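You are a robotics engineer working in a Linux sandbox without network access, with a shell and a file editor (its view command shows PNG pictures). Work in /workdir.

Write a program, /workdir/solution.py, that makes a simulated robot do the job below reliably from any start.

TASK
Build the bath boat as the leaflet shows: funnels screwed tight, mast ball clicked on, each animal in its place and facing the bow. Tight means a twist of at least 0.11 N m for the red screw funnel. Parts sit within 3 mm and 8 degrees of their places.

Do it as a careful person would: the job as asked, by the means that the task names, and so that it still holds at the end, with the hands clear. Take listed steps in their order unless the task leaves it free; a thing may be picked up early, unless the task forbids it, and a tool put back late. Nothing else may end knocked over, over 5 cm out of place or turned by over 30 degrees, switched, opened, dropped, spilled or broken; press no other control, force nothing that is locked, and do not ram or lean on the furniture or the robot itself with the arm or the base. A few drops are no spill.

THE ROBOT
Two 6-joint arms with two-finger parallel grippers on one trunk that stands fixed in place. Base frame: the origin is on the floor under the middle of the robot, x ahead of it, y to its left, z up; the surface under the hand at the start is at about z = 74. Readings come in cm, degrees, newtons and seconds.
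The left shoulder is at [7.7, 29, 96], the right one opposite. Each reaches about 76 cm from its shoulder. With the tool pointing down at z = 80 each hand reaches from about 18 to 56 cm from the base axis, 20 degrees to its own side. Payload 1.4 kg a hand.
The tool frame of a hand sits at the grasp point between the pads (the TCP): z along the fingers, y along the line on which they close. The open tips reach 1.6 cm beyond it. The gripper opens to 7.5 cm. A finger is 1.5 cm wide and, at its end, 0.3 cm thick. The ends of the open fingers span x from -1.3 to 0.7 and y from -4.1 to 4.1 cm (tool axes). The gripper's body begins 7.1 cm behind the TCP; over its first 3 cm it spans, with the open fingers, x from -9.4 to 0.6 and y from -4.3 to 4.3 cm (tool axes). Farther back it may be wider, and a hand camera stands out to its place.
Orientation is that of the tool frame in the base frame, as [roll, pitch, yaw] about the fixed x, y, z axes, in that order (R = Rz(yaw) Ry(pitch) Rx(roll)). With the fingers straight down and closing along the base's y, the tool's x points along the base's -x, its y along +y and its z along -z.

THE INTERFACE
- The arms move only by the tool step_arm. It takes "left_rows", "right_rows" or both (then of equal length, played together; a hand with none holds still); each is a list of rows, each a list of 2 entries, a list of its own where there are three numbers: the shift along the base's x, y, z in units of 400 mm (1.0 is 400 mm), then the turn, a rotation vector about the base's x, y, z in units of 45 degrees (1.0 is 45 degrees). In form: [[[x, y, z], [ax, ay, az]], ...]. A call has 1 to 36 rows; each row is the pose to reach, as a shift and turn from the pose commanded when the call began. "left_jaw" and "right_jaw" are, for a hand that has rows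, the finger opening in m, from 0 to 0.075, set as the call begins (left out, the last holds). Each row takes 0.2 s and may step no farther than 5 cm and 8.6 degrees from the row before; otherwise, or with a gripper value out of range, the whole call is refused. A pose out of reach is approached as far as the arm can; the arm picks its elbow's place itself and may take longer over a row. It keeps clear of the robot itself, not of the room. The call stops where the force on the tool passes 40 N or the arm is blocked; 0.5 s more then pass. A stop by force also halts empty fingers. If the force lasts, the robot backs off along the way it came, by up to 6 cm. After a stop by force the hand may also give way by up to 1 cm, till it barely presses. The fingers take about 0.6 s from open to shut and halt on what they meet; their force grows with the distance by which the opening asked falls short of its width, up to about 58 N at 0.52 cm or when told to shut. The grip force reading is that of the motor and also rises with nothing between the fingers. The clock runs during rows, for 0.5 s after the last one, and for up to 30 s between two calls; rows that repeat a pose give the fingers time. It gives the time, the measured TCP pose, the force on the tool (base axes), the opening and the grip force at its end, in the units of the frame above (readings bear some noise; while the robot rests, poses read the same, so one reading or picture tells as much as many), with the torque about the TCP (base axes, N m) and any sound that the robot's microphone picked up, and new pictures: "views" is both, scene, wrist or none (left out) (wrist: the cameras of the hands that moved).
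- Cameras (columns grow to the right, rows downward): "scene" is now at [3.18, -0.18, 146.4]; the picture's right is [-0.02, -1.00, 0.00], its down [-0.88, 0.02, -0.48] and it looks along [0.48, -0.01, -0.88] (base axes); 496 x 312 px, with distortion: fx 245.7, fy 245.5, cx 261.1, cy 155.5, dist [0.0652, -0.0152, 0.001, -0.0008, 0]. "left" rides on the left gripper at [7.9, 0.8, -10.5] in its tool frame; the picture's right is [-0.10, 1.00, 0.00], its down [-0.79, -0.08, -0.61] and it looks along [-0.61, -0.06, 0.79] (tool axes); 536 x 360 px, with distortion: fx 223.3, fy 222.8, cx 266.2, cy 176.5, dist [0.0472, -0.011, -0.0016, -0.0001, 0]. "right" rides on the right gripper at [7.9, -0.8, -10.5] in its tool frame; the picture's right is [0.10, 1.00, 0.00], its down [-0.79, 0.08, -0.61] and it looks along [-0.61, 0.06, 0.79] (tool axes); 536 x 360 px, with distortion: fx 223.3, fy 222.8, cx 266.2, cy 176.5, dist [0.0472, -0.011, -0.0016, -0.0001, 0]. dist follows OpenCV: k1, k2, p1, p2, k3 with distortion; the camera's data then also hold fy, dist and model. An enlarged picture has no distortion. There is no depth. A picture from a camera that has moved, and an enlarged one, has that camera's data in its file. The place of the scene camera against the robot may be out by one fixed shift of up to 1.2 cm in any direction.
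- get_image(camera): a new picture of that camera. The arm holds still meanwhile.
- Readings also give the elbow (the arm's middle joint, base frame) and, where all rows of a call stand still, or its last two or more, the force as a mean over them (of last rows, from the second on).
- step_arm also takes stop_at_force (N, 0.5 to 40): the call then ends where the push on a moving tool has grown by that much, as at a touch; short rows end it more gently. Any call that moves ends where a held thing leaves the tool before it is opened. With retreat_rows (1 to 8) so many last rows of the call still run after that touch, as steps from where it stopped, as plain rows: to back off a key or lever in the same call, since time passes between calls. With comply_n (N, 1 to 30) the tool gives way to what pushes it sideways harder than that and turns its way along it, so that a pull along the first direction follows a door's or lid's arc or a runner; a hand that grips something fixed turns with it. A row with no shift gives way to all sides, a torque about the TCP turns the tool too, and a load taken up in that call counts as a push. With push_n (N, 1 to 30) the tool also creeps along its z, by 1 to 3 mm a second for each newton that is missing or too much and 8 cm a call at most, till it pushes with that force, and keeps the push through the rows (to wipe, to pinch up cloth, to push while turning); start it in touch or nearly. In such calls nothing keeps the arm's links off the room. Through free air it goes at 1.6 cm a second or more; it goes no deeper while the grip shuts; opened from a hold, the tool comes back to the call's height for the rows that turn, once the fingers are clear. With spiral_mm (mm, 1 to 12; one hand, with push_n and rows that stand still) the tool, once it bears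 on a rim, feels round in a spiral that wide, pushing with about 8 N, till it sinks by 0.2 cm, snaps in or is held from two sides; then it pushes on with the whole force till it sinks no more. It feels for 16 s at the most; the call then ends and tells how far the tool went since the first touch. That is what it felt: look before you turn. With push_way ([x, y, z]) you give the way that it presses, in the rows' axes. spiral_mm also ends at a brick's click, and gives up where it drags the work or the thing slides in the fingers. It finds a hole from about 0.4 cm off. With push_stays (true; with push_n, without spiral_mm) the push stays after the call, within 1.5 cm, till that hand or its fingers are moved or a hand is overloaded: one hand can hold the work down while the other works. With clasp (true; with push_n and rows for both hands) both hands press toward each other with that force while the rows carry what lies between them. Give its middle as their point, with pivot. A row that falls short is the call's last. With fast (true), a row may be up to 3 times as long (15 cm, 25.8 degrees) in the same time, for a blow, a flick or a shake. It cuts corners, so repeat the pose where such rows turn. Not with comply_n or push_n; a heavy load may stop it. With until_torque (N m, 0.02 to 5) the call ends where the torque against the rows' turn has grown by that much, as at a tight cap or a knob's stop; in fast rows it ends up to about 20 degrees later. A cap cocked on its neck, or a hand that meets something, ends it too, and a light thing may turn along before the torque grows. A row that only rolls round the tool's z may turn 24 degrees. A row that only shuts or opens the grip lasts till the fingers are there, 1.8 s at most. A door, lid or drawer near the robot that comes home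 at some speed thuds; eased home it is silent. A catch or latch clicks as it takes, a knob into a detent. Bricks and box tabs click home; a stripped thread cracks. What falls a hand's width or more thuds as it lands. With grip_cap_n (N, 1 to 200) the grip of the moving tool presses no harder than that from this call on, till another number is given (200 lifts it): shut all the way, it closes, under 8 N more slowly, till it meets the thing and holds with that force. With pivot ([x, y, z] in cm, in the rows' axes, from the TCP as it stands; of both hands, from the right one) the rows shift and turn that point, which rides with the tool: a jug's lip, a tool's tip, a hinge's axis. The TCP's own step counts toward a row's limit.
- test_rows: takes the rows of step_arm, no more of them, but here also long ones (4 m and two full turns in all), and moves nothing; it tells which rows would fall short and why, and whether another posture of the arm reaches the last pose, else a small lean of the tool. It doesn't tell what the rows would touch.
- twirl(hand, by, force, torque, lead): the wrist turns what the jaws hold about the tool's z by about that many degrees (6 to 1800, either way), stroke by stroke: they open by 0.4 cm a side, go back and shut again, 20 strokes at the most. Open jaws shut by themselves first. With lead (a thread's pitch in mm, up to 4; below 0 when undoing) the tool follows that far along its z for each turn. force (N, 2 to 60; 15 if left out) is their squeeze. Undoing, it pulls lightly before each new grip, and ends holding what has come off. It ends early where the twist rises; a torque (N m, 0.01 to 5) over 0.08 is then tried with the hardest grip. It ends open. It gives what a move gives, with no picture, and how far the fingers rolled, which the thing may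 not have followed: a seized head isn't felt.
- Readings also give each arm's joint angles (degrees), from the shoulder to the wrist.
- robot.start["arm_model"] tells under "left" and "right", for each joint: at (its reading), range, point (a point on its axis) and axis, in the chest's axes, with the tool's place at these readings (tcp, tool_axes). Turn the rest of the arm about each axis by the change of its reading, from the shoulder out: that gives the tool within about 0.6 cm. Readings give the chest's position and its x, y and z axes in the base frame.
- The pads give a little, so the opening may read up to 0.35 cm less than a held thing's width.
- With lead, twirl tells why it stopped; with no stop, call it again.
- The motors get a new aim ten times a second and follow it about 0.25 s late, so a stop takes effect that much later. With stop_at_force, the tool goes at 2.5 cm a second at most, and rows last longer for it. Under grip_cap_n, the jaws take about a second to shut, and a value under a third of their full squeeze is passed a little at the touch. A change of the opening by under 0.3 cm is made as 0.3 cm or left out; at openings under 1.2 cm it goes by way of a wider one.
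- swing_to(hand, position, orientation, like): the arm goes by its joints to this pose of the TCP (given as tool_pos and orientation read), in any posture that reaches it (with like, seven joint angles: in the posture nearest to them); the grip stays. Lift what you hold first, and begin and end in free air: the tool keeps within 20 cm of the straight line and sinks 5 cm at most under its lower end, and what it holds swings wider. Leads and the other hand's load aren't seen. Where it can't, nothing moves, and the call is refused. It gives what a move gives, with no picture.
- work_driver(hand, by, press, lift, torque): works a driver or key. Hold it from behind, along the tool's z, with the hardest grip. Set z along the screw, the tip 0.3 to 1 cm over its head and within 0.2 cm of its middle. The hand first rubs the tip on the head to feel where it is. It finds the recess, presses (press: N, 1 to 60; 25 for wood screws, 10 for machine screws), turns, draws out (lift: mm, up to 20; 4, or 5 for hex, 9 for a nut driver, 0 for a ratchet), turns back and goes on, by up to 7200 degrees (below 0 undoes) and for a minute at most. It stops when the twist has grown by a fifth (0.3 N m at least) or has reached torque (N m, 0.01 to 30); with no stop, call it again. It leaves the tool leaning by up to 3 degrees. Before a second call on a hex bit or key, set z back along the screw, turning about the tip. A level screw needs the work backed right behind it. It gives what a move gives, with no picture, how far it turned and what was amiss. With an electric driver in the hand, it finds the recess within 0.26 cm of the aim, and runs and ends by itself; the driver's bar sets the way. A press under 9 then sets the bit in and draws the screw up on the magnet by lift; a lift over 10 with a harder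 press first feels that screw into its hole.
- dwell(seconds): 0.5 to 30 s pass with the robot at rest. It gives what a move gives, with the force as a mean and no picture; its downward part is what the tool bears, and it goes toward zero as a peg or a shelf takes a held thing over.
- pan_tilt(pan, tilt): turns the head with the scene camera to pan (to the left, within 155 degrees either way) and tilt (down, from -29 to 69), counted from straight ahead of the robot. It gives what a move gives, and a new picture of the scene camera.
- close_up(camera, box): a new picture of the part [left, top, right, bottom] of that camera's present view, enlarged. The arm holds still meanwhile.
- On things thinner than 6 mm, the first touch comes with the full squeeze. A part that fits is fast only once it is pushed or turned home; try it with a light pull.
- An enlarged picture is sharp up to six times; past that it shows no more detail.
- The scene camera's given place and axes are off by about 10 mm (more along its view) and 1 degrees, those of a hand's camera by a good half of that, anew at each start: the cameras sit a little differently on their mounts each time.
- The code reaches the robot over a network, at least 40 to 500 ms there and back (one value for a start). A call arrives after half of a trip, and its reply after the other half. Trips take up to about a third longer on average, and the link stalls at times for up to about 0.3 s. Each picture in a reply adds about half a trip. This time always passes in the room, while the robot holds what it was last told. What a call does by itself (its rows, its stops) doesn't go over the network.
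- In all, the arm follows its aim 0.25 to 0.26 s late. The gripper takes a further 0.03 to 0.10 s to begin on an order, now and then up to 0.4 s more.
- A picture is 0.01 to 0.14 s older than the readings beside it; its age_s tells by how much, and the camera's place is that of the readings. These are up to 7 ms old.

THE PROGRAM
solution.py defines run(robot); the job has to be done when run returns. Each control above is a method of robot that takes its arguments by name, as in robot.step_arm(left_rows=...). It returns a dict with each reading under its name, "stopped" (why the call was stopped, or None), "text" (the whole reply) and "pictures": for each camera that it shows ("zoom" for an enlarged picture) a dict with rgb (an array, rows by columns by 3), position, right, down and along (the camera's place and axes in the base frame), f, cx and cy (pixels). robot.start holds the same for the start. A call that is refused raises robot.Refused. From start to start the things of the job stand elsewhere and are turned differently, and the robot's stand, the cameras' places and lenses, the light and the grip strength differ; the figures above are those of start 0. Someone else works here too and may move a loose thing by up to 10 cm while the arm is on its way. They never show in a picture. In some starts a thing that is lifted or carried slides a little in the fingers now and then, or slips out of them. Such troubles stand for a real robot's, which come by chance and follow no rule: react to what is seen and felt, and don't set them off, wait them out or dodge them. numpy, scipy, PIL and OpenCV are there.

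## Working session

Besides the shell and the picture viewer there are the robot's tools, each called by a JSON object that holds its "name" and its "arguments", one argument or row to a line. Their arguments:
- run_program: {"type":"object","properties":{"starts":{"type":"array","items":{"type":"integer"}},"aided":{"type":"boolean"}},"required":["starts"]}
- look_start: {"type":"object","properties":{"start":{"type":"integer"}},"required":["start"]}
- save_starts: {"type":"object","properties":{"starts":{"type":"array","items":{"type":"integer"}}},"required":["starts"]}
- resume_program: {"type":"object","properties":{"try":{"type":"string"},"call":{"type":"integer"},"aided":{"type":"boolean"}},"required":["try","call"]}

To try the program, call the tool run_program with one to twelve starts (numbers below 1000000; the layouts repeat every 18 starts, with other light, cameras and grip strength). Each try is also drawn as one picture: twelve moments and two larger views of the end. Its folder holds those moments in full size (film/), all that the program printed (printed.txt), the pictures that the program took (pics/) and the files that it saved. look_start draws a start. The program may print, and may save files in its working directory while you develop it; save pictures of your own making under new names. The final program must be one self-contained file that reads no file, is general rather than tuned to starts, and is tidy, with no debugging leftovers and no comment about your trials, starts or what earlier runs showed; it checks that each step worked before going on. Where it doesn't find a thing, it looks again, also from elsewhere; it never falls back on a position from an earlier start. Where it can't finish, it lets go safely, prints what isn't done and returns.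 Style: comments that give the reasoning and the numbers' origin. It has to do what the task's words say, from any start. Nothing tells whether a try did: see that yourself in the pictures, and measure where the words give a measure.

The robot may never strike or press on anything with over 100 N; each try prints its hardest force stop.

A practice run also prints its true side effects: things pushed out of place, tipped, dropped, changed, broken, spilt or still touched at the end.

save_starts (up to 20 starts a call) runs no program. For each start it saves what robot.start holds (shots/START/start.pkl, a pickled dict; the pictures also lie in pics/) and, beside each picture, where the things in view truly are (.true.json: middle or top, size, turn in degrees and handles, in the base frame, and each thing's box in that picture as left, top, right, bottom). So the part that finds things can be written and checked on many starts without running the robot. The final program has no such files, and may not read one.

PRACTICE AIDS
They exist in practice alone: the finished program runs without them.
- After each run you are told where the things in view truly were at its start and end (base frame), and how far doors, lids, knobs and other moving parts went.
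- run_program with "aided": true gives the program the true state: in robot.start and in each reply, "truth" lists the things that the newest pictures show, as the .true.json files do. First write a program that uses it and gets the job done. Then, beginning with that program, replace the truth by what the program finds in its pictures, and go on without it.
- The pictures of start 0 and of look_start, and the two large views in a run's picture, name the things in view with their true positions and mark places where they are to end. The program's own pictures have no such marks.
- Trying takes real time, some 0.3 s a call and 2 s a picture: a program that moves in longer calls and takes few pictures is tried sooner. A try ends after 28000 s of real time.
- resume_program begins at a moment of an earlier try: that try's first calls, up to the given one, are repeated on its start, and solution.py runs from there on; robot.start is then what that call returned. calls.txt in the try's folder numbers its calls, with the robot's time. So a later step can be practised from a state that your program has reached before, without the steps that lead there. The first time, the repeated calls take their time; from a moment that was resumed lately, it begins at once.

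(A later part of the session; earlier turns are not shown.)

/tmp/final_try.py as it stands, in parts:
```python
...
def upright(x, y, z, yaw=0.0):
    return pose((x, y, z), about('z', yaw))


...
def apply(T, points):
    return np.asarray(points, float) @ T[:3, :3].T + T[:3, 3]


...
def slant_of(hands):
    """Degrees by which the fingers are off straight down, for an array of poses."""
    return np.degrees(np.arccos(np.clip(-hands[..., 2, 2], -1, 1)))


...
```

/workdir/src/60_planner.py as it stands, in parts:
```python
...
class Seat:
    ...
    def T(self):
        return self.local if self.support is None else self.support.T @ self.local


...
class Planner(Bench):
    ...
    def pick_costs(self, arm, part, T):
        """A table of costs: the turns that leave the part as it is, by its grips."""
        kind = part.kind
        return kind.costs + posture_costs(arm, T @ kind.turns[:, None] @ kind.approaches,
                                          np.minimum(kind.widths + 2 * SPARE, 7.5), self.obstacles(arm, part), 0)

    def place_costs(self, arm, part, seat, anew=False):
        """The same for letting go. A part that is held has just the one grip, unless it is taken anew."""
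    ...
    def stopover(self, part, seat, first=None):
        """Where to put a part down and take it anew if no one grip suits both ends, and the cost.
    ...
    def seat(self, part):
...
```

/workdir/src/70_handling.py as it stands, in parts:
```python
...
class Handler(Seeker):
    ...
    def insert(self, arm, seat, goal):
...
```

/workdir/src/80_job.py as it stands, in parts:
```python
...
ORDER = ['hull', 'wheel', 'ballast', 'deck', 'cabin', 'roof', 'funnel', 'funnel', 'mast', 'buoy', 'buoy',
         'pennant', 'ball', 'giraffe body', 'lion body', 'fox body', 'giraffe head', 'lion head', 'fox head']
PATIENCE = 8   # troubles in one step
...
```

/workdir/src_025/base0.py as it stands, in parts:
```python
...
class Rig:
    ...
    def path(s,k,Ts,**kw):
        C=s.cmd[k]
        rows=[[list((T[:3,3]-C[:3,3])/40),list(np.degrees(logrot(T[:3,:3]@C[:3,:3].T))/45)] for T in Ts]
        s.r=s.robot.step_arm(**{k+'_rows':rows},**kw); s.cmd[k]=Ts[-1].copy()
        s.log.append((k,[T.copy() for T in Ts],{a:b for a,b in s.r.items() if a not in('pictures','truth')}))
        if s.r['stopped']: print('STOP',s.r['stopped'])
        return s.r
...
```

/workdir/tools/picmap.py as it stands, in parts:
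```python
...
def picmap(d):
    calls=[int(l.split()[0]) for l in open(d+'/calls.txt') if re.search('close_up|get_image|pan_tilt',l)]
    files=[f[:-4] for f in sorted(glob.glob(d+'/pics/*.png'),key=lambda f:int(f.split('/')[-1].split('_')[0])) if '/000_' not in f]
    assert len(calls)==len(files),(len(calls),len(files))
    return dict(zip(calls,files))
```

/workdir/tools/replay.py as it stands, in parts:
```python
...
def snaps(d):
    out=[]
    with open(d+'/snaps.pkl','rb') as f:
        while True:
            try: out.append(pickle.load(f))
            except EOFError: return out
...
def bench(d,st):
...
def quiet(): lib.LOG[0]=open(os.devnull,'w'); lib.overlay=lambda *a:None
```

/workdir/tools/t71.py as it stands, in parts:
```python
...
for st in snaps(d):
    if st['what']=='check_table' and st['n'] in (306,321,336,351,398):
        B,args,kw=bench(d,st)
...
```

View /workdir/runs/044_start250/film.png

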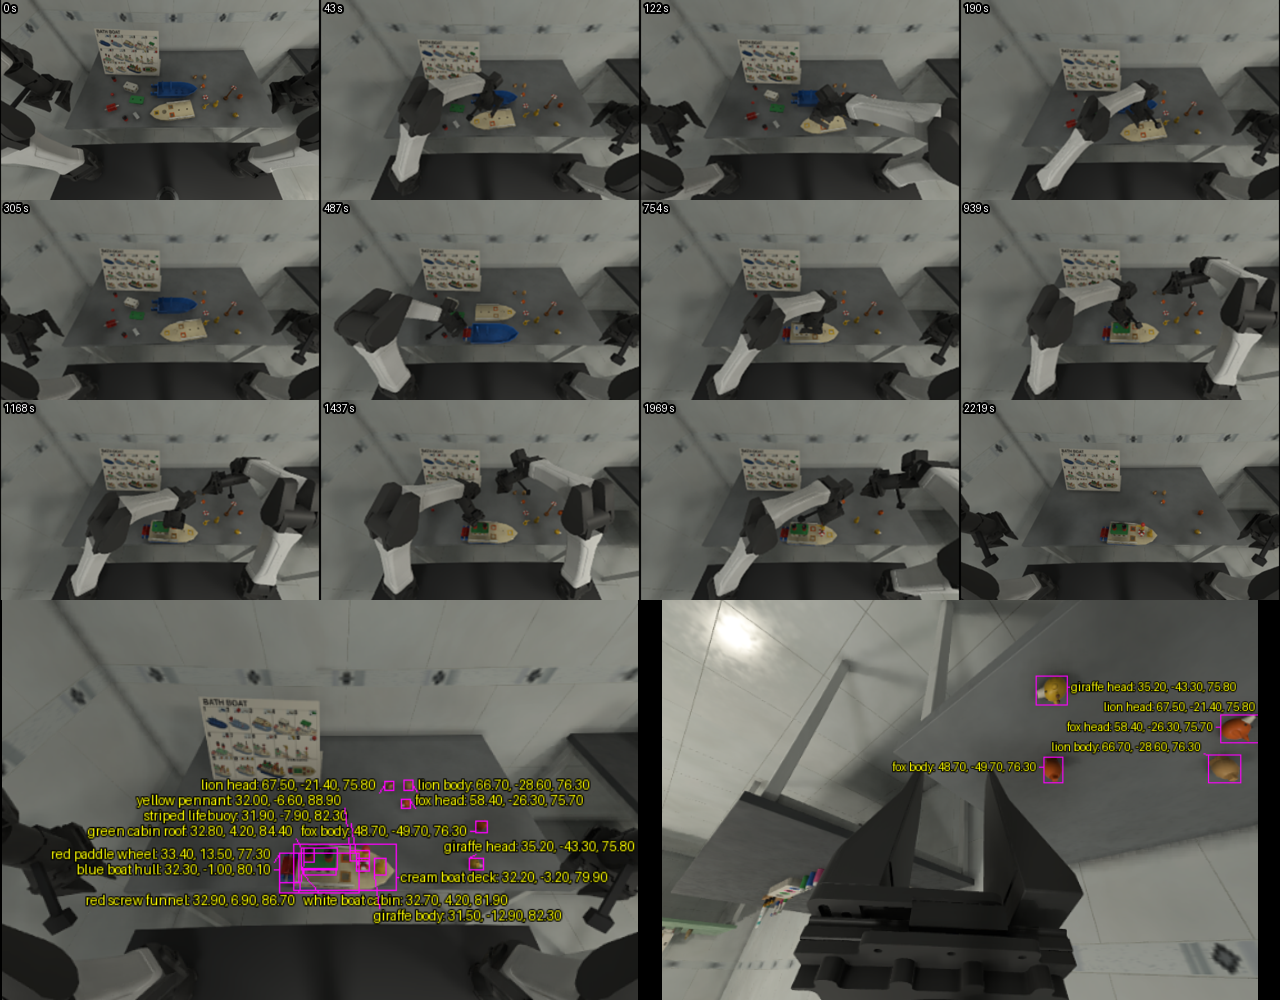

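View /workdir/runs/044_start248/film.png

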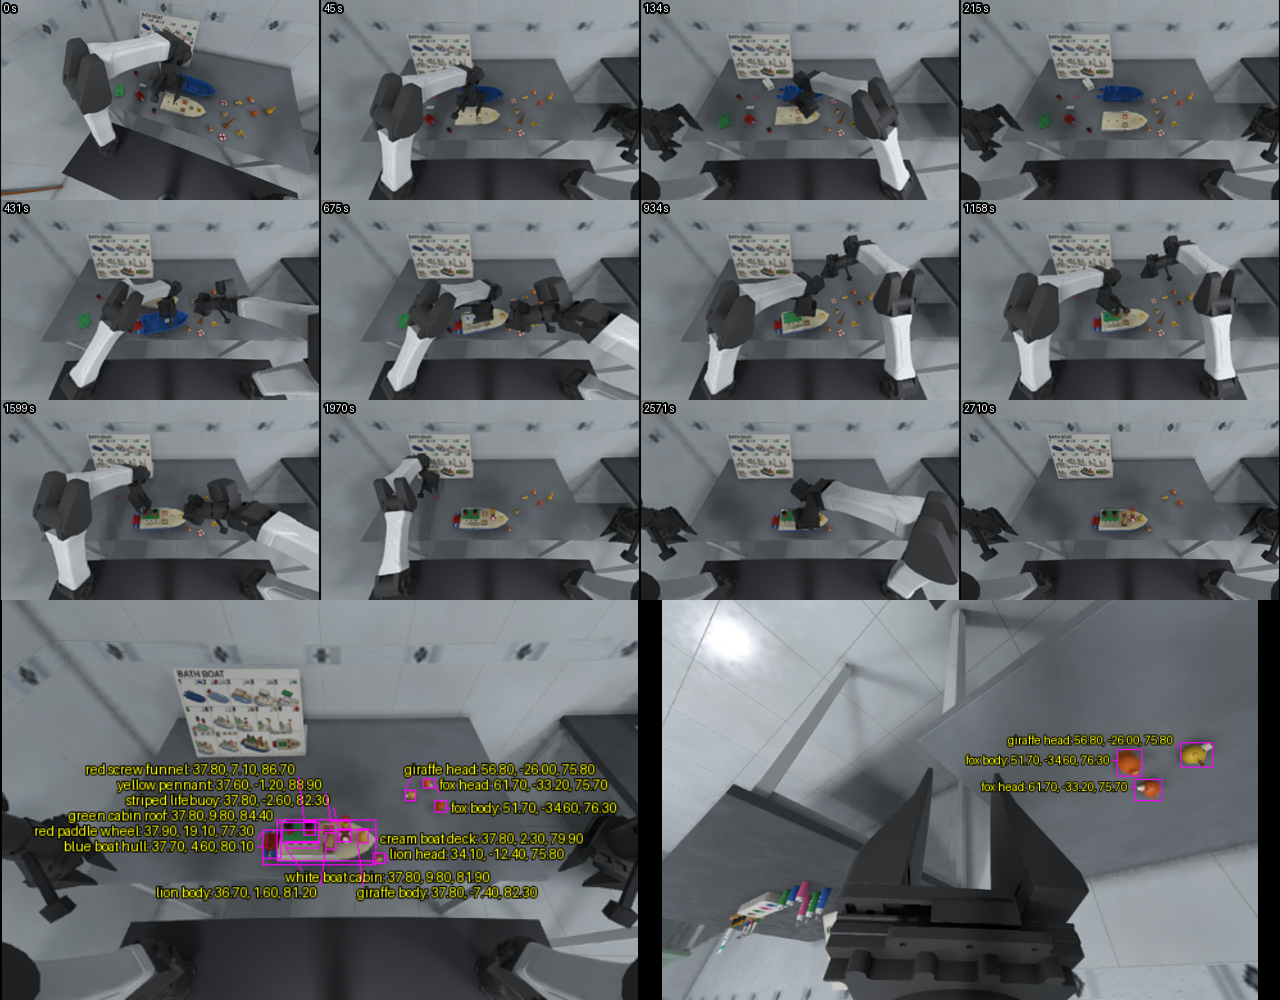

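```bash
cd /workdir && tail -52 runs/044_start250/calls.txt | awk '{printf "%s %s %s; ", $1,$2,$4}'; echo; ls runs/044_start250/pics | tail -70 | grep png | tr '\n' ' '; cat tools/picmap.py; cat tools/v.py | head -30; cat src/60_planner.py
```

```text
1119 1989.2 step_arm; 1120 1994.0 step_arm; 1121 1994.2 close_up; 1122 1999.6 step_arm; 1123 2004.0 step_arm; 1124 2005.5 step_arm; 1125 2007.9 step_arm; 1126 2008.2 close_up; 1127 2010.9 step_arm; 1128 2013.7 step_arm; 1129 2016.1 step_arm; 1130 2018.1 step_arm; 1131 2020.3 step_arm; 1132 2020.5 get_image; 1133 2020.9 close_up; 1134 2021.4 close_up; 1135 2029.1 step_arm; 1136 2031.5 step_arm; 1137 2039.7 step_arm; 1138 2042.0 step_arm; 1139 2042.3 get_image; 1140 2042.7 close_up; 1141 2043.1 get_image; 1142 2043.5 close_up; 1143 2046.8 step_arm; 1144 2047.0 get_image; 1145 2047.4 close_up; 1146 2047.8 get_image; 1147 2048.2 close_up; 1148 2051.1 step_arm; 1149 2051.4 get_image; 1150 2051.8 close_up; 1151 2052.2 get_image; 1152 2052.6 close_up; 1153 2054.5 step_arm; 1154 2056.1 step_arm; 1155 2059.5 step_arm; 1156 2059.8 get_image; 1157 2060.1 close_up; 1158 2060.6 get_image; 1159 2061.0 close_up; 1160 2069.2 step_arm; 1161 2088.3 step_arm; 1162 2092.3 step_arm; 1163 2092.6 close_up; 1164 2110.4 close_up; 1165 2128.8 close_up; 1166 2147.4 close_up; 1167 2165.6 close_up; 1168 2183.4 close_up; 1169 2200.9 close_up; 1170 2219.1 close_up; 
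911_right.png 912_zoom.png 920_left.png 921_zoom.png 922_right.png 923_zoom.png 931_left.png 932_zoom.png 933_right.png 934_zoom.png 941_left.png 943_zoom.png 944_right.png 945_zoom.png 961_zoom.png 966_zoom.png 972_right.png 973_zoom.png 974_zoom.png 976_zoom.png 977_zoom.png 978_zoom.png 979_zoom.png 985_right.png 986_zoom.png 987_left.png 988_zoom.png 990_right.png 991_zoom.png 992_left.png 993_zoom.png 995_right.png 996_zoom.png 997_left.png 998_zoom.png import glob,re
def picmap(d):
    calls=[int(l.split()[0]) for l in open(d+'/calls.txt') if re.search('close_up|get_image|pan_tilt',l)]
    files=[f[:-4] for f in sorted(glob.glob(d+'/pics/*.png'),key=lambda f:int(f.split('/')[-1].split('_')[0])) if '/000_' not in f]
    assert len(calls)==len(files),(len(calls),len(files))
    return dict(zip(calls,files))
# v.py RUN name1 name2 ... : stack overlay pictures into pics/a.png
import cv2,numpy as np,glob,sys
d=glob.glob('/workdir/runs/%s*'%sys.argv[1])[0] if '/' not in sys.argv[1] else sys.argv[1]
ims=[cv2.imread(sorted(glob.glob(f'{d}/fits/*{n}*')+glob.glob(f'{d}/pics/{n}*.png')+glob.glob(f'{d}/film/{n}*.png'))[-1]) for n in sys.argv[2:]]
rows=[[]]
for i in ims:
    if sum(x.shape[1] for x in rows[-1])+i.shape[1]>2200: rows.append([])
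    rows[-1].append(i)
rows=[np.hstack([np.pad(x,((0,max(y.shape[0] for y in r)-x.shape[0]),(0,0),(0,0))) for x in r]) for r in rows if r]
w=max(r.shape[1] for r in rows)
cv2.imwrite('/workdir/pics/a.png',np.vstack([np.pad(r,((0,0),(0,w-r.shape[1]),(0,0))) for r in rows]))
# --------------------------------------------------------------------------
# Choosing the arm and the grip
# --------------------------------------------------------------------------

SPARE = 0.7     # room (cm) beside each finger on the way to a part
RELEASE = 0.45  # and when it is let go
SWEEP = 180     # degrees of one screwing stroke
ROCKING = 15    # degrees of lean from which any part rights itself (the mast tips at 24), a squat head from twice that
DRAW = 4.0      # cm by which a buoy that lies too far is drawn closer
# For that the fingertips' lower edge bears on the inner slope of its near side or, less surely,
# on that side's crest. So the hand reaches 2 cm farther than with a grip.
HOOKS, HOOK_COSTS = map(np.array, zip(*[
    (hand_pose((x, 0, z), 0, tilt) @ pose((-0.5, 0, -1.6)), cost)
    for x, z, cost in ((-0.8, 1.0, 0), (-1.05, 1.2, 3), (-1.3, 1.2, 6)) for tilt in range(46, 62, 2)]))


class Seat:
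    """Where a part goes: a pose on its support (None: the table). entry: the height over that
    pose at which it first meets what it goes into or over. point: where it does, in its own
    axes. fall: how far it has still to go when it is let go, if the fingers can't follow it."""

    def __init__(self, support, local, entry=0.0, point=(0, 0, 0), fall=0.0):
        self.support, self.local, self.entry, self.fall = support, local, entry, fall
        self.point = np.array(point, float)

    @property
    def T(self):
        return self.local if self.support is None else self.support.T @ self.local


def levelled(T):
    return upright(T[0, 3], T[1, 3], TABLE, yaw_of(T))


def settled(T):
    """How a part comes to rest that is let go on the table in this pose."""
    return levelled(T) if lean_of(T) < 2.5 * ROCKING else T


def drop_bad_grips(kind):
    """Keeps the grips in which the open hand doesn't touch the part itself, nor the table if
    the part always stands. A hand that is only a little too low is raised."""
    lowest = (hand_middles(kind.grips, kind.widths)[..., 2] - HAND[:, 3]).min(1)
    for poses in (kind.approaches, kind.grips):
        poses[:, 2, 3] += np.where(lowest > -0.2, np.clip(0.08 - lowest, 0, None), 0)
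    middles = hand_middles(kind.approaches, kind.widths + 2 * RELEASE)
    good = (clearance(middles, HAND[:, 3], part_columns(Part('', kind))) > 0) & ((lowest > -0.2) | bool(kind.rests))
    for name in ('approaches', 'grips', 'widths', 'costs'):
        setattr(kind, name, getattr(kind, name)[good])


def posture_costs(arm, poses, openings, columns, rise, least=0.2):
    """What speaks against each hand pose (inf: it can't be taken). The hand must also get
    to rise (cm) above it, and keep the least distance from everything."""
    q, above = arm.postures(poses), poses.copy()
    above[..., 2, 3] += rise
    above = arm.postures(above)
    margin, slant = np.minimum(arm.linkage.margin(q), arm.linkage.margin(above)), slant_of(poses)
    costs, good = np.full(margin.shape, np.inf), (margin > 5 * least) & (slant < 68 - 10 * least)
    if good.any():
        middles, radii = arm_spheres(arm, q[good], np.broadcast_to(openings, good.shape)[good])
        room, height = clearance(middles, radii, columns, 1.5), over_table(middles, radii)
        sight = np.linspace(arm.camera.local[:3, 3], (0, 0, 0), 10)[1:-2] @ poses[good, :3, :3].transpose(0, 2, 1)
        view = clearance((sight + poses[good, None, :3, 3]).astype(np.float32), np.zeros(7, np.float32), columns, 0.8)
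        # A slanting hand is imprecise, as are a wrist bent far to the side and a nearly straight
        # elbow: under 20 degrees, strokes miss by half a centimetre. At a seat that counts double.
        stretch = np.interp(np.degrees(above[good, 2]), (0, 16, 24, 35), (8.5, 6.4, 1.4, 0)) * (2 if rise else 1)
        costs[good] = (np.where((room < least) | (height < least - 0.4), np.inf, 2.5 * (1.5 - room) ** 2)
                       + 20 * np.maximum(0, 0.07 - height) + np.maximum(0, 1 - margin[good] / 8) + 3 * (0.8 - view)
                       + (slant[good] / 42) ** 2 + stretch + q[good, 4] ** 2 + 0.1 * q[good, 5] ** 2
                       + sum(5 * np.exp(-10 * ((q[good] - bad) ** 2).sum(1)) for bad in arm.shunned))
    return costs


def hooks(buoy, drawn):
    """The hand's poses, by the buoy's turns, once it has drawn the buoy that far."""
    return buoy.T @ buoy.kind.turns[:, None] @ pose((-drawn, 0, 0)) @ HOOKS


def awkwardness(sites):
    """The boat is best built broadside on, with the stern to the left, and near enough
    for the hands to come down straight on the mast's top and on the far socket."""
    return (0.3 * np.abs(sites[..., 0, 3] - 34) + 0.12 * np.abs(sites[..., 1, 3] + 3)
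            + 2 * np.abs(np.arctan2(sites[..., 0, 0], -sites[..., 1, 0])))


class Planner(Bench):
    def __init__(self, robot):
        super().__init__(robot)
        for kind in self.kinds.values():
            drop_bad_grips(kind)

    def free_arms(self):
        return [arm for arm in self.arms if arm.held is None]

    def holder(self, part):
        return next((arm for arm in self.arms if arm.held is part), None)

    def obstacles(self, arm, part):
        """The other arm counts only while it holds something else; otherwise it can make way."""
        return self.columns(arm, [part], self.other(arm).held not in (None, part))

    def pick_costs(self, arm, part, T):
        """A table of costs: the turns that leave the part as it is, by its grips."""
        kind = part.kind
        return kind.costs + posture_costs(arm, T @ kind.turns[:, None] @ kind.approaches,
                                          np.minimum(kind.widths + 2 * SPARE, 7.5), self.obstacles(arm, part), 0)

    def place_costs(self, arm, part, seat, anew=False):
        """The same for letting go. A part that is held has just the one grip, unless it is taken anew."""
        kind = part.kind
        grips, widths, least = kind.grips, kind.widths, 0.2
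        if part is arm.held and not anew:   # the grip is never quite as planned
            grips, widths, least = inverse(part.local)[None], arm.opening + 0.2, 0.0
        costs = posture_costs(arm, raised(seat.T, seat.fall) @ kind.turns[:, None] @ grips,
                              np.minimum(widths + 2 * RELEASE, 7.5), self.obstacles(arm, part),
                              seat.entry + 1 - seat.fall, least)
        if seat.support is None:
            return costs
        if part.name == 'funnel':   # from there the hand has to turn clockwise
            costs = np.mean([np.roll(costs, k, 0) for k in range(SWEEP // ROUND + 1)], 0)
        # A slanting hand sees the seat edge on, and its wrist gives way when it has to press.
        harmless, scale = (10, 4) if part.name == 'ball' else (20, 8)
        return costs + (np.maximum(slant_of(grips) - harmless, 0) / scale) ** 2

    def hook_costs(self, arm, buoy):
        """The same for drawing a buoy closer."""
        return HOOK_COSTS + sum(posture_costs(arm, hooks(buoy, drawn), 0, self.obstacles(arm, buoy), 0)
                                for drawn in (0, DRAW))

    def later_costs(self, part, seat, arms):
        """For each arm, what its grips are going to cost at the seat, if there is one."""
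        return {arm: self.place_costs(arm, part, seat, anew=True).min(0) if seat else 0 for arm in arms}

    def best_grip(self, part, later):
        """Cost, arm, and the numbers of the turn and of the grip that suit both ends."""
        options = []
        for arm, costs in later.items():
            costs = costs + self.pick_costs(arm, part, part.T)
            options.append((costs.min(), arm, *np.unravel_index(costs.argmin(), costs.shape)))
        return min(options, key=lambda option: option[0])

    def standing_room(self, part, poses, without=()):
        """At each pose, the part's distance from the other things and its overhang at the table's front."""
        points = part.kind.points[apply(poses[0], part.kind.points)[:, 2] < TABLE + 6]
        points = (points @ poses[:, :3, :3].transpose(0, 2, 1) + poses[:, None, :3, 3]).astype(np.float32)
        riders = [other for other in self.parts if part in other.lineage()]
        columns = self.columns(self.arms[0], riders + list(without), other_arm=False)
        return (clearance(points, np.zeros(points.shape[1], np.float32), columns, 5),
                self.front - points[:, :, 0].min(1))

    def free_places(self, part, xs, ys, yaws, without=(), rest=np.eye(4)):
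        """Poses on the table where the part could be put, and its distances from the others."""
        poses = np.array([upright(x, y, TABLE, yaw) for x in xs for y in ys for yaw in yaws]) @ rest
        room, overhang = self.standing_room(part, poses, without)
        good = (room > 1) & (overhang <= part.kind.radius / 6)
        return poses[good], room[good]

    def stopover(self, part, seat, first=None):
        """Where to put a part down and take it anew if no one grip suits both ends, and the cost.
        first: for each arm that may do the first leg, what its grips cost where the part is now."""
        kind, holder = part.kind, self.holder(part)
        arms = self.free_arms() + ([holder] if holder else [])
        first = first or ({holder: 0} if holder else {arm: self.pick_costs(arm, part, part.T).min(0) for arm in arms})

        def search(poses, room, last):
            best = (np.inf, None)
            for tried, k in enumerate(np.argsort(self.random.uniform(0, 2, len(poses)) - room)[:600]):
                stop = Seat(None, poses[k])
                cost = min((costs + self.place_costs(arm, part, stop)).min() for arm, costs in first.items())
                cost += 0.1 * (5 - room[k]) ** 2
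                if cost < best[0]:
                    T = settled(stop.T)
                    cost += min((costs + self.pick_costs(arm, part, T)).min() for arm, costs in last.items())
                    best = min(best, (cost, stop), key=lambda option: option[0])
                if tried > 60 and best[0] < 4 + tried / 30:
                    break
            return best

        xs, ys = np.arange(self.front, 57, 2.5), np.arange(-42, 43, 3.0)
        last = self.later_costs(part, seat, arms)
        best = search(*self.free_places(part, xs, ys, [0] if kind.symmetry == ROUND else range(0, kind.symmetry, 15)),
                      last)
        up = -inverse(part.local)[:3, 2] if holder else part.T[2, :3]   # where a hand comes from, in the part's axes
        if kind.rests and up[2] < 0.7 and best[0] > 8:
            # A hand can hardly tilt far enough to stand it up. Let go short of that, it rocks on to its base.
            for lean in [ROCKING] + [2 * ROCKING] * part.name.endswith('head'):
                short = lying(kind.shape, rotation(math.radians(lean) * unit(np.cross(up, (0, 0, 1)))))
                best = min(best, search(*self.free_places(part, xs[::2], ys[::2], ALL_YAWS, rest=short), last),
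                           key=lambda option: option[0])
                if best[0] < 14:
                    break
            if best[1] is None:   # it is first laid down in a handier way
                places = [self.free_places(part, xs[::2], ys[::2], range(0, 360, 30), rest=rest)
                          for rest in kind.rests if lean_of(rest) < 105]
                best = search(*map(np.concatenate, zip(*places)),
                              {arm: np.where(slant_of(kind.grips) < 55 + ROCKING, 3, np.inf) for arm in arms})
        return best

    def viewpoint(self, arm, target, elevations, groups, columns, taken=np.zeros(3)):
        """A posture in which the hand's camera looks down at the target by that many degrees and
        sees most of each group of points. taken: another camera's line of sight, to be crossed."""
        bearing, elevation, distance, aside, ahead = self.random.uniform(
            (0, elevations[0], 20, -40, 0), (360, elevations[1], 38, 40, 30), (3000, 5)).T
        sights = (turns(2, np.radians(bearing)) @ turns(1, np.radians(elevation)))[:, :, 0]
        poses = np.array([hand_pose(*row) for row in zip(target - distance[:, None] * sights, bearing + aside,
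                                                         90 - elevation - ahead)]) @ pose(-arm.camera.local[:3, 3])
        cameras, q = poses @ arm.camera.local, arm.postures(poses)
        # Only the top third of the picture is free of the hand's own fingers.
        u, v = (arm.eye.lens.pixels(np.einsum('nij,ni->nj', cameras[:, :3, :3], sights)) / arm.eye.lens.size).T
        usable = np.flatnonzero((np.abs(u - 0.5) < 0.33) & (np.abs(v - 0.22) < 0.1) & (arm.linkage.margin(q) > 5)
                                & (q[:, 2] < math.radians(125)))
        if len(usable):
            middles, radii = arm_spheres(arm, q[usable], arm.opening)
            usable = usable[(clearance(middles, radii, columns, 4) > 3.5) & (over_table(middles, radii) > 6)][:70]
        things = [thing for thing in self.scenery() if arm.hand not in thing.lineage() and thing is not arm.forearm]
        points = np.vstack(groups)
        weights = [1 / (4 + np.sum((group - target) ** 2, 1)) for group in groups]
        weights = block_diag(*[weight / weight.sum() for weight in weights])
        costs = {k: distance[k] / 25 + (sights[k] @ taken) ** 2 + 0.1 * q[k, 4] ** 2
                 - 4 * np.sqrt(weights @ visible(arm.eye.lens, cameras[k], points, things)).sum() for k in usable}
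        for k in sorted(costs, key=costs.get)[:8]:
            if route(arm, q[k], self.columns(arm, other_arm=self.other(arm).held is not None))[0] > 1.5:
                return costs[k], q[k]
        return np.inf, None

    def building_sites(self):
        """Poses for the hull where the deck lay at first, or close by; the best one first."""
        x, y = self.first_seen[0][:2, 3]
        poses, room = self.free_places(self.hull, x + np.arange(-6, 12), y + np.arange(-12, 13, 1.5),
                                       (-102, -96, -90, -84, -78), [self.deck] * (not self.hull.done))
        return poses[np.argsort(awkwardness(poses) + 0.35 * np.maximum(3.5 - room, 0) ** 2)]

    def seat(self, part):
        hull, deck = self.hull, self.deck
        placed = {other.name: other for other in self.parts if other.done}
        second = part.name in placed
        animal, _, piece = part.name.partition(' ')
        if piece == 'body':
            return Seat(deck, upright(*SOCKETS[animal], DECK_TOP - SOCKET_DEPTH), SOCKET_DEPTH)
        if piece == 'head':
            body = placed[animal + ' body']
            return Seat(body, pose((0, 0, body.kind.height - PEG)), PEG)
        if part.name == 'mast':
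            return Seat(deck, pose((MAST_X, 0, DECK_TOP - SOCKET_DEPTH)), SOCKET_DEPTH)
        if part.name in ('buoy', 'pennant', 'ball'):
            z = {'buoy': 1.6 + 1.2 * second, 'pennant': 8.5, 'ball': 11.55}[part.name]
            return Seat(placed['mast'], pose((0, 0, z)), 12.7 - z)
        if part.name == 'ballast':
            return Seat(hull, pose((1.5, 0, 0.45)), 0.8, fall=0.25)
        if part.name == 'wheel':   # its paddles enter between the bearings before the axle does
            return Seat(hull, pose((-16.8, 0, 1.06)), 3.45, AXLE, 0.8)
        x, z = {'deck': (0, 4.5), 'cabin': (-7.5, 4.5 + DECK_TOP), 'roof': (-7.5, 8.5 + DECK_TOP),
                'funnel': (POSTS[not second], 9.5 + DECK_TOP)}[part.name]
        return Seat(hull, pose((x, 0, z)), 12.3 - z, (-7.5 if part is deck else 0, 0, 0))
```

```bash
cd /workdir/tools && cat > t74.py <<'E'
from replay import *
import time
quiet()
d='/workdir/runs/043_start234'
S=[st for st in snaps(d) if st['what']=='check_table' and 970<st['n']<998]
print([(s['what'],s['n']) for s in S])
B,_,_=bench(d,S[-1])
P={p.name:p for p in B.parts}
def put(name,x,y,yaw):
    p=P[name]; R=upright(0,0,0,yaw); m=apply(R,p.kind.middle); p.parent=None; p.local=upright(x-m[0],y-m[1],74,yaw)
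put('hull',32.3,-1.0,-94)
put('lion body',66.7,-28.6,37); put('lion head',67.5,-21.4,36); put('fox head',58.4,-26.3,118); put('fox body',48.7,-49.7,148); put('giraffe head',35.2,-43.3,-109)
for p in B.parts: print(p.name,p.done,p.known,apply(p.T,p.kind.middle).round(1))
part=P['lion body']; seat=B.seat(part); print('seat',seat.T[:3,3],'front',B.front)
for arm in B.arms:
    pc=B.pick_costs(arm,part,part.T).min(0); lc=B.place_costs(arm,part,seat,anew=True).min(0)
    print(arm.name,'pick',np.isfinite(pc).sum(),pc.min(),'place',np.isfinite(lc).sum(),lc.min(),'both',(pc+lc).min())
    print('  pick slants',sorted(set(slant_of(part.kind.grips)[np.isfinite(pc)].round())),'place slants',sorted(set(slant_of(part.kind.grips)[np.isfinite(lc)].round())))
t0=time.time(); c,s=B.stopover(part,seat); print('stopover',c,s and s.T[:3,3],time.time()-t0)
E
timeout 250 python t74.py; sed -n 116,176p ../src/35_parts.py
```

```text
[('check_table', 994)]
hull True True [32.3 -1.  80.2]
deck True True [32.1 -3.2 79.9]
wheel True True [33.3 13.4 77.3]
ballast True True [32.1 -4.7 75.3]
cabin True True [32.7  4.2 81.9]
roof True True [32.7  4.2 84.4]
funnel True True [32.9  6.9 86.7]
mast True True [31.8 -8.  85.3]
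buoy True True [32.  -8.  81.2]
pennant True True [31.9 -6.6 88.9]
ball True True [31.8 -7.9 91.4]
fox body False True [ 48.7 -49.7  76.4]
fox head False True [ 58.4 -26.3  75.7]
lion body False True [ 66.7 -28.6  76.4]
lion head False True [ 67.5 -21.4  75.8]
giraffe body True True [ 31.5 -12.9  82.4]
giraffe head False True [ 35.2 -43.3  75.8]
funnel True True [32.5  1.5 86.7]
buoy True True [31.8 -8.2 82.4]
seat [29.34 -3.15 78.91] front 21.051626557535883

def body_kind(animal):
    neck = 6.0 if animal == 'giraffe' else 3.8
    blocks = [cylinder(1.4, 0, 3.2), cylinder(0.9, 0, neck), cylinder(0.5, 0, neck + 1)]
    holds = grips((0, 0, 2.3), 2.8, range(0, 90, 15), (0.5, 0.8), short=True)
    return Kind(body_shape(animal), blocks, 90, holds, topples=True)


def head_kind(animal):
    """The fingers keep off the muzzle if they can; the lion is held by the rim of its mane."""
    blocks = [cylinder(1.4, 0, 2.6), (1.6, 0, 0.3, 1.7, 0.8, 0.55, 0), (-0.2, 0, 2, 3.5, 0.5, 1.1, 0)]
    if animal == 'lion':
        holds = grips((-0.3, 0, 1.7), 3.45, crosswise(15), (0.9, 1.3), leans=(-24, -12, 0, 12, 24))
    else:
        holds = grips((0, 0, 1.3), 2.8, crosswise(45), (0.6, 0.9), short=True)
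    for yaw in ALL_YAWS:   # between nape and nose it is safe only if the nose is well on a pad
        holds += grips((0.3, 0, 1.3), 3.7, [yaw], (0.6,), cost=6 if abs(wrapped(yaw - 90, 180)) <= 15 else 11)
    kind = Kind(head_shape(animal), blocks, 360, holds, topples=True)
    # Its round outline is no guide to how it lies: it has eight sides that taper upward by 14 degrees.
    kind.rests = [rest for rest in kind.rests if lean_of(rest) > 90] + [
        lying(kind.shape, about('y', 104) @ about('z', roll)) for roll in np.arange(67.5, 300, 45)]
    return kind


def all_kinds():
    kinds = {
        'hull': hull_kind(),
        'deck': deck_kind(),
        'wheel': Kind(
            wheel_shape(),
            [(0, 0, 0, 4.2, 1.3, 2.5, 0), (0, 0, 1.9, 2.3, 2.4, 2.5, 0), (0, 0, 1.7, 2.5, 0.4, 4.3, 0)], 180,
            grips((0, 0, 3.7), 5, (0,), (0.7,), askew=20) + grips((0, 0, 2.1), 4.8, (90,), (0.6,), cost=3)),
        'ballast': Kind(
            ballast_shape(), [(0, 0, 0, 1.6, 2.5, 1.1, 0)], 180,
            grips((0, 0, 1.3), 2.2, (0,), (0.55,), askew=25) + grips((0, 0, 1.3), 5, (90,), (0.55,), cost=1),
            topples=True),
        'cabin': Kind(
            cabin_shape(), [(0, 0, 0, 4, 4.4, 2.6, 0.5)], 180,
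            grips((0, 0, 2.6), 5.2, (0,), (0.8, 1.4), askew=22)),
        'roof': Kind(
            roof_shape(), [(0, 0, 0, 1, 4.8, 2.9, 0.8)], 180,
            grips((0, 0, 0.6), 5.8, (0,), (0.3, 0.45), askew=16)),
        'funnel': Kind(
            funnel_shape(), [cylinder(1.2, 0, 3.6)], ROUND,
            grips((0, 0, 2.2), 2.4, (0,), (0.8, 1.4), short=True), topples=True),
        'mast': Kind(
            mast_shape(), [cylinder(1.4, 0, 1.5), cylinder(0.5, 0, 8.4), cylinder(0.33, 0, 12.7)], ROUND,
            grips((0, 0, 7.4), 1.0, (0,), (1.2,)) + grips((0, 0, 4), 1.0, (0,), (0.6,), cost=2), topples=True),
        'buoy': Kind(
            buoy_shape(), [cylinder(1.85, 0, 1.2)], ROUND,
            grips((0.2, 0, 0.6), 3.7, (0,), (0.3, 0.45))),   # a little past its middle, or it may squirt out
        'pennant': Kind(
            pennant_shape(), [cylinder(1.1, 0, 0.5), cylinder(0.75, 0, 3), (-2.2, 0, 1.2, 3, 1.6, 0.1, 0)], 360,
            grips((0, 0, 2.1), 1.5, crosswise(30), (0.7, 1.3)) + grips((0, 0, 2.1), 1.5, crosswise(30), (0.4,), cost=2),
            topples=True),
        'ball': Kind(
            ball_shape(), [cylinder(1.07, 0, 1.95)], ROUND,
            grips((0, 0, 0.9), 2.15, (0,), (0.45, 0.65)))}
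    for animal in SOCKETS:
        kinds[animal + ' body'], kinds[animal + ' head'] = body_kind(animal), head_kind(animal)
    return kindsTraceback (most recent call last):
  File "/workdir/tools/t74.py", line 17, in <module>
    print(arm.name,'pick',np.isfinite(pc).sum(),pc.min(),'place',np.isfinite(lc).sum(),lc.min(),'both',(pc+lc).min())
          ^^^^^^^^
AttributeError: 'Arm' object has no attribute 'name'
```

```bash
cd /workdir && python - <<'E'
import sys; sys.path.insert(0,'tools')
from picmap import picmap
m=picmap('runs/044_start250')
print({k:v.split('/')[-1] for k,v in m.items() if k>1110})
m=picmap('runs/044_start248')
print({k:v.split('/')[-1] for k,v in m.items() if k>1120})
E
awk '$1>1120{printf "%s %s %s; ", $1,$2,$4}' runs/044_start248/calls.txt
```

```text
{1121: '1189_zoom', 1126: '1194_zoom', 1132: '1200_right', 1133: '1201_zoom', 1134: '1202_zoom', 1139: '1207_right', 1140: '1208_zoom', 1141: '1209_left', 1142: '1210_zoom', 1144: '1212_right', 1145: '1213_zoom', 1146: '1214_left', 1147: '1215_zoom', 1149: '1217_right', 1150: '1218_zoom', 1151: '1219_left', 1152: '1220_zoom', 1156: '1224_right', 1157: '1225_zoom', 1158: '1226_left', 1159: '1227_zoom', 1163: '1232_zoom', 1164: '1233_zoom', 1165: '1234_zoom', 1166: '1235_zoom', 1167: '1236_zoom', 1168: '1237_zoom', 1169: '1238_zoom', 1170: '1240_zoom'}
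{1121: '1190_left', 1122: '1191_zoom', 1124: '1193_right', 1125: '1194_zoom', 1126: '1195_left', 1127: '1196_zoom', 1129: '1198_right', 1130: '1199_zoom', 1131: '1200_left', 1132: '1201_zoom', 1134: '1203_right', 1135: '1204_zoom', 1136: '1205_left', 1137: '1206_zoom', 1141: '1210_right', 1142: '1211_zoom', 1143: '1212_left', 1144: '1213_zoom', 1149: '1218_zoom', 1150: '1219_zoom', 1151: '1220_zoom', 1155: '1224_zoom', 1158: '1228_right', 1159: '1229_zoom', 1160: '1230_left', 1161: '1231_zoom', 1165: '1235_zoom', 1166: '1236_zoom', 1167: '1237_zoom', 1171: '1241_zoom', 1174: '1244_right', 1175: '1245_zoom', 1176: '1246_left', 1177: '1247_zoom', 1181: '1251_zoom', 1182: '1252_zoom', 1183: '1253_zoom', 1187: '1257_zoom', 1190: '1260_right', 1191: '1261_zoom', 1192: '1262_left', 1193: '1263_zoom', 1197: '1268_zoom', 1198: '1269_zoom', 1199: '1270_zoom', 1203: '1274_zoom', 1207: '1278_right', 1208: '1279_zoom', 1209: '1280_left', 1210: '1281_zoom', 1215: '1286_zoom', 1216: '1287_zoom', 1217: '1288_zoom', 1221: '1292_zoom', 1224: '1295_right', 1225: '1296_zoom', 1226: '1297_left', 1227: '1298_zoom', 1228: '1299_zoom', 1232: '1303_zoom', 1233: '1304_zoom', 1234: '1305_zoom', 1237: '1309_zoom', 1240: '1312_right', 1241: '1313_zoom', 1242: '1314_left', 1243: '1315_zoom', 1246: '1318_zoom', 1247: '1319_zoom', 1248: '1320_zoom', 1251: '1323_zoom', 1254: '1326_left', 1255: '1327_zoom', 1256: '1328_right', 1257: '1329_zoom', 1260: '1332_zoom', 1261: '1333_zoom', 1262: '1334_zoom', 1266: '1338_zoom', 1269: '1341_right', 1270: '1342_zoom', 1271: '1343_left', 1272: '1344_zoom'}
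1121 2235.6 get_image; 1122 2236.2 close_up; 1123 2240.2 step_arm; 1124 2240.6 get_image; 1125 2241.3 close_up; 1126 2241.9 get_image; 1127 2242.6 close_up; 1128 2246.8 step_arm; 1129 2247.2 get_image; 1130 2247.9 close_up; 1131 2248.5 get_image; 1132 2249.2 close_up; 1133 2253.6 step_arm; 1134 2254.1 get_image; 1135 2254.7 close_up; 1136 2255.4 get_image; 1137 2256.0 close_up; 1138 2259.5 step_arm; 1139 2261.2 step_arm; 1140 2263.8 step_arm; 1141 2264.2 get_image; 1142 2264.9 close_up; 1143 2265.5 get_image; 1144 2266.2 close_up; 1145 2274.7 step_arm; 1146 2277.0 step_arm; 1147 2284.4 step_arm; 1148 2287.5 step_arm; 1149 2288.0 close_up; 1150 2288.6 close_up; 1151 2289.4 close_up; 1152 2297.7 step_arm; 1153 2299.7 step_arm; 1154 2302.2 step_arm; 1155 2302.6 close_up; 1156 2309.7 step_arm; 1157 2312.3 step_arm; 1158 2312.8 get_image; 1159 2313.4 close_up; 1160 2314.0 get_image; 1161 2314.7 close_up; 1162 2329.7 step_arm; 1163 2337.9 step_arm; 1164 2339.0 step_arm; 1165 2339.5 close_up; 1166 2340.1 close_up; 1167 2340.8 close_up; 1168 2348.9 step_arm; 1169 2350.0 step_arm; 1170 2352.6 step_arm; 1171 2353.0 close_up; 1172 2362.4 step_arm; 1173 2365.1 step_arm; 1174 2365.5 get_image; 1175 2366.2 close_up; 1176 2366.8 get_image; 1177 2367.5 close_up; 1178 2383.5 step_arm; 1179 2385.1 step_arm; 1180 2393.2 step_arm; 1181 2393.7 close_up; 1182 2394.3 close_up; 1183 2395.0 close_up; 1184 2404.1 step_arm; 1185 2405.2 step_arm; 1186 2407.8 step_arm; 1187 2408.2 close_up; 1188 2416.5 step_arm; 1189 2419.0 step_arm; 1190 2419.5 get_image; 1191 2420.1 close_up; 1192 2420.8 get_image; 1193 2421.4 close_up; 1194 2437.1 step_arm; 1195 2445.3 step_arm; 1196 2446.7 step_arm; 1197 2447.1 close_up; 1198 2447.7 close_up; 1199 2448.5 close_up; 1200 2457.5 step_arm; 1201 2458.7 step_arm; 1202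 2461.2 step_arm; 1203 2461.7 close_up; 1204 2470.3 step_arm; 1205 2471.7 step_arm; 1206 2474.2 step_arm; 1207 2474.6 get_image; 1208 2475.3 close_up; 1209 2475.9 get_image; 1210 2476.5 close_up; 1211 2493.5 step_arm; 1212 2494.8 step_arm; 1213 2503.0 step_arm; 1214 2504.1 step_arm; 1215 2504.6 close_up; 1216 2505.2 close_up; 1217 2505.9 close_up; 1218 2515.1 step_arm; 1219 2517.0 step_arm; 1220 2519.6 step_arm; 1221 2520.0 close_up; 1222 2528.2 step_arm; 1223 2530.7 step_arm; 1224 2531.2 get_image; 1225 2531.8 close_up; 1226 2532.4 get_image; 1227 2533.1 close_up; 1228 2543.4 close_up; 1229 2550.8 step_arm; 1230 2559.0 step_arm; 1231 2560.8 step_arm; 1232 2561.2 close_up; 1233 2561.9 close_up; 1234 2562.6 close_up; 1235 2570.8 step_arm; 1236 2573.4 step_arm; 1237 2573.8 close_up; 1238 2580.8 step_arm; 1239 2583.4 step_arm; 1240 2583.8 get_image; 1241 2584.5 close_up; 1242 2585.1 get_image; 1243 2585.8 close_up; 1244 2600.2 step_arm; 1245 2607.6 step_arm; 1246 2608.0 close_up; 1247 2608.6 close_up; 1248 2609.4 close_up; 1249 2615.5 step_arm; 1250 2618.0 step_arm; 1251 2618.4 close_up; 1252 2627.7 step_arm; 1253 2630.3 step_arm; 1254 2630.7 get_image; 1255 2631.3 close_up; 1256 2632.0 get_image; 1257 2632.6 close_up; 1258 2649.0 step_arm; 1259 2654.2 step_arm; 1260 2654.7 close_up; 1261 2655.3 close_up; 1262 2656.1 close_up; 1263 2665.1 step_arm; 1264 2666.8 step_arm; 1265 2669.4 step_arm; 1266 2669.8 close_up; 1267 2678.3 step_arm; 1268 2680.9 step_arm; 1269 2681.3 get_image; 1270 2682.0 close_up; 1271 2682.6 get_image; 1272 2683.3 close_up; 1273 2700.1 step_arm; 1274 2708.3 step_arm; 1275 2709.9 step_arm; 
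```

```bash
cd /workdir/tools && sed -i 's/arm.name,/arm.sign,/' t74.py && timeout 250 python t74.py | tail -7; cd ..; python tools/v.py 044_start248 1199_zoom 1201_zoom 1204_zoom 1206_zoom 1211_zoom 1213_zoom 1229_zoom 1231_zoom; awk '$1>1085 && $1<=1120{printf "%s %s %s; ", $1,$2,$4}' runs/044_start248/calls.txt
```

```text
buoy True True [31.8 -8.2 82.4]
seat [29.34 -3.15 78.91] front 21.051626557535883
1 pick 0 inf place 0 inf both inf
  pick slants [] place slants []
-1 pick 108 0.8247699586211087 place 0 inf both inf
  pick slants [np.float64(38.0), np.float64(45.0), np.float64(50.0), np.float64(54.0), np.float64(58.0)] place slants []
stopover inf None 16.57934260368347
1086 2169.9 step_arm; 1087 2172.3 step_arm; 1088 2174.8 step_arm; 1089 2177.0 step_arm; 1090 2179.3 step_arm; 1091 2179.7 get_image; 1092 2180.4 close_up; 1093 2181.5 close_up; 1094 2188.5 step_arm; 1095 2196.5 step_arm; 1096 2199.0 step_arm; 1097 2204.8 step_arm; 1098 2207.3 step_arm; 1099 2207.9 get_image; 1100 2208.5 close_up; 1101 2209.2 get_image; 1102 2209.8 close_up; 1103 2214.1 step_arm; 1104 2214.5 get_image; 1105 2215.1 close_up; 1106 2215.8 get_image; 1107 2216.4 close_up; 1108 2220.7 step_arm; 1109 2221.1 get_image; 1110 2221.8 close_up; 1111 2222.4 get_image; 1112 2223.1 close_up; 1113 2227.4 step_arm; 1114 2227.8 get_image; 1115 2228.4 close_up; 1116 2229.1 get_image; 1117 2229.7 close_up; 1118 2233.9 step_arm; 1119 2234.3 get_image; 1120 2235.0 close_up; 
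```

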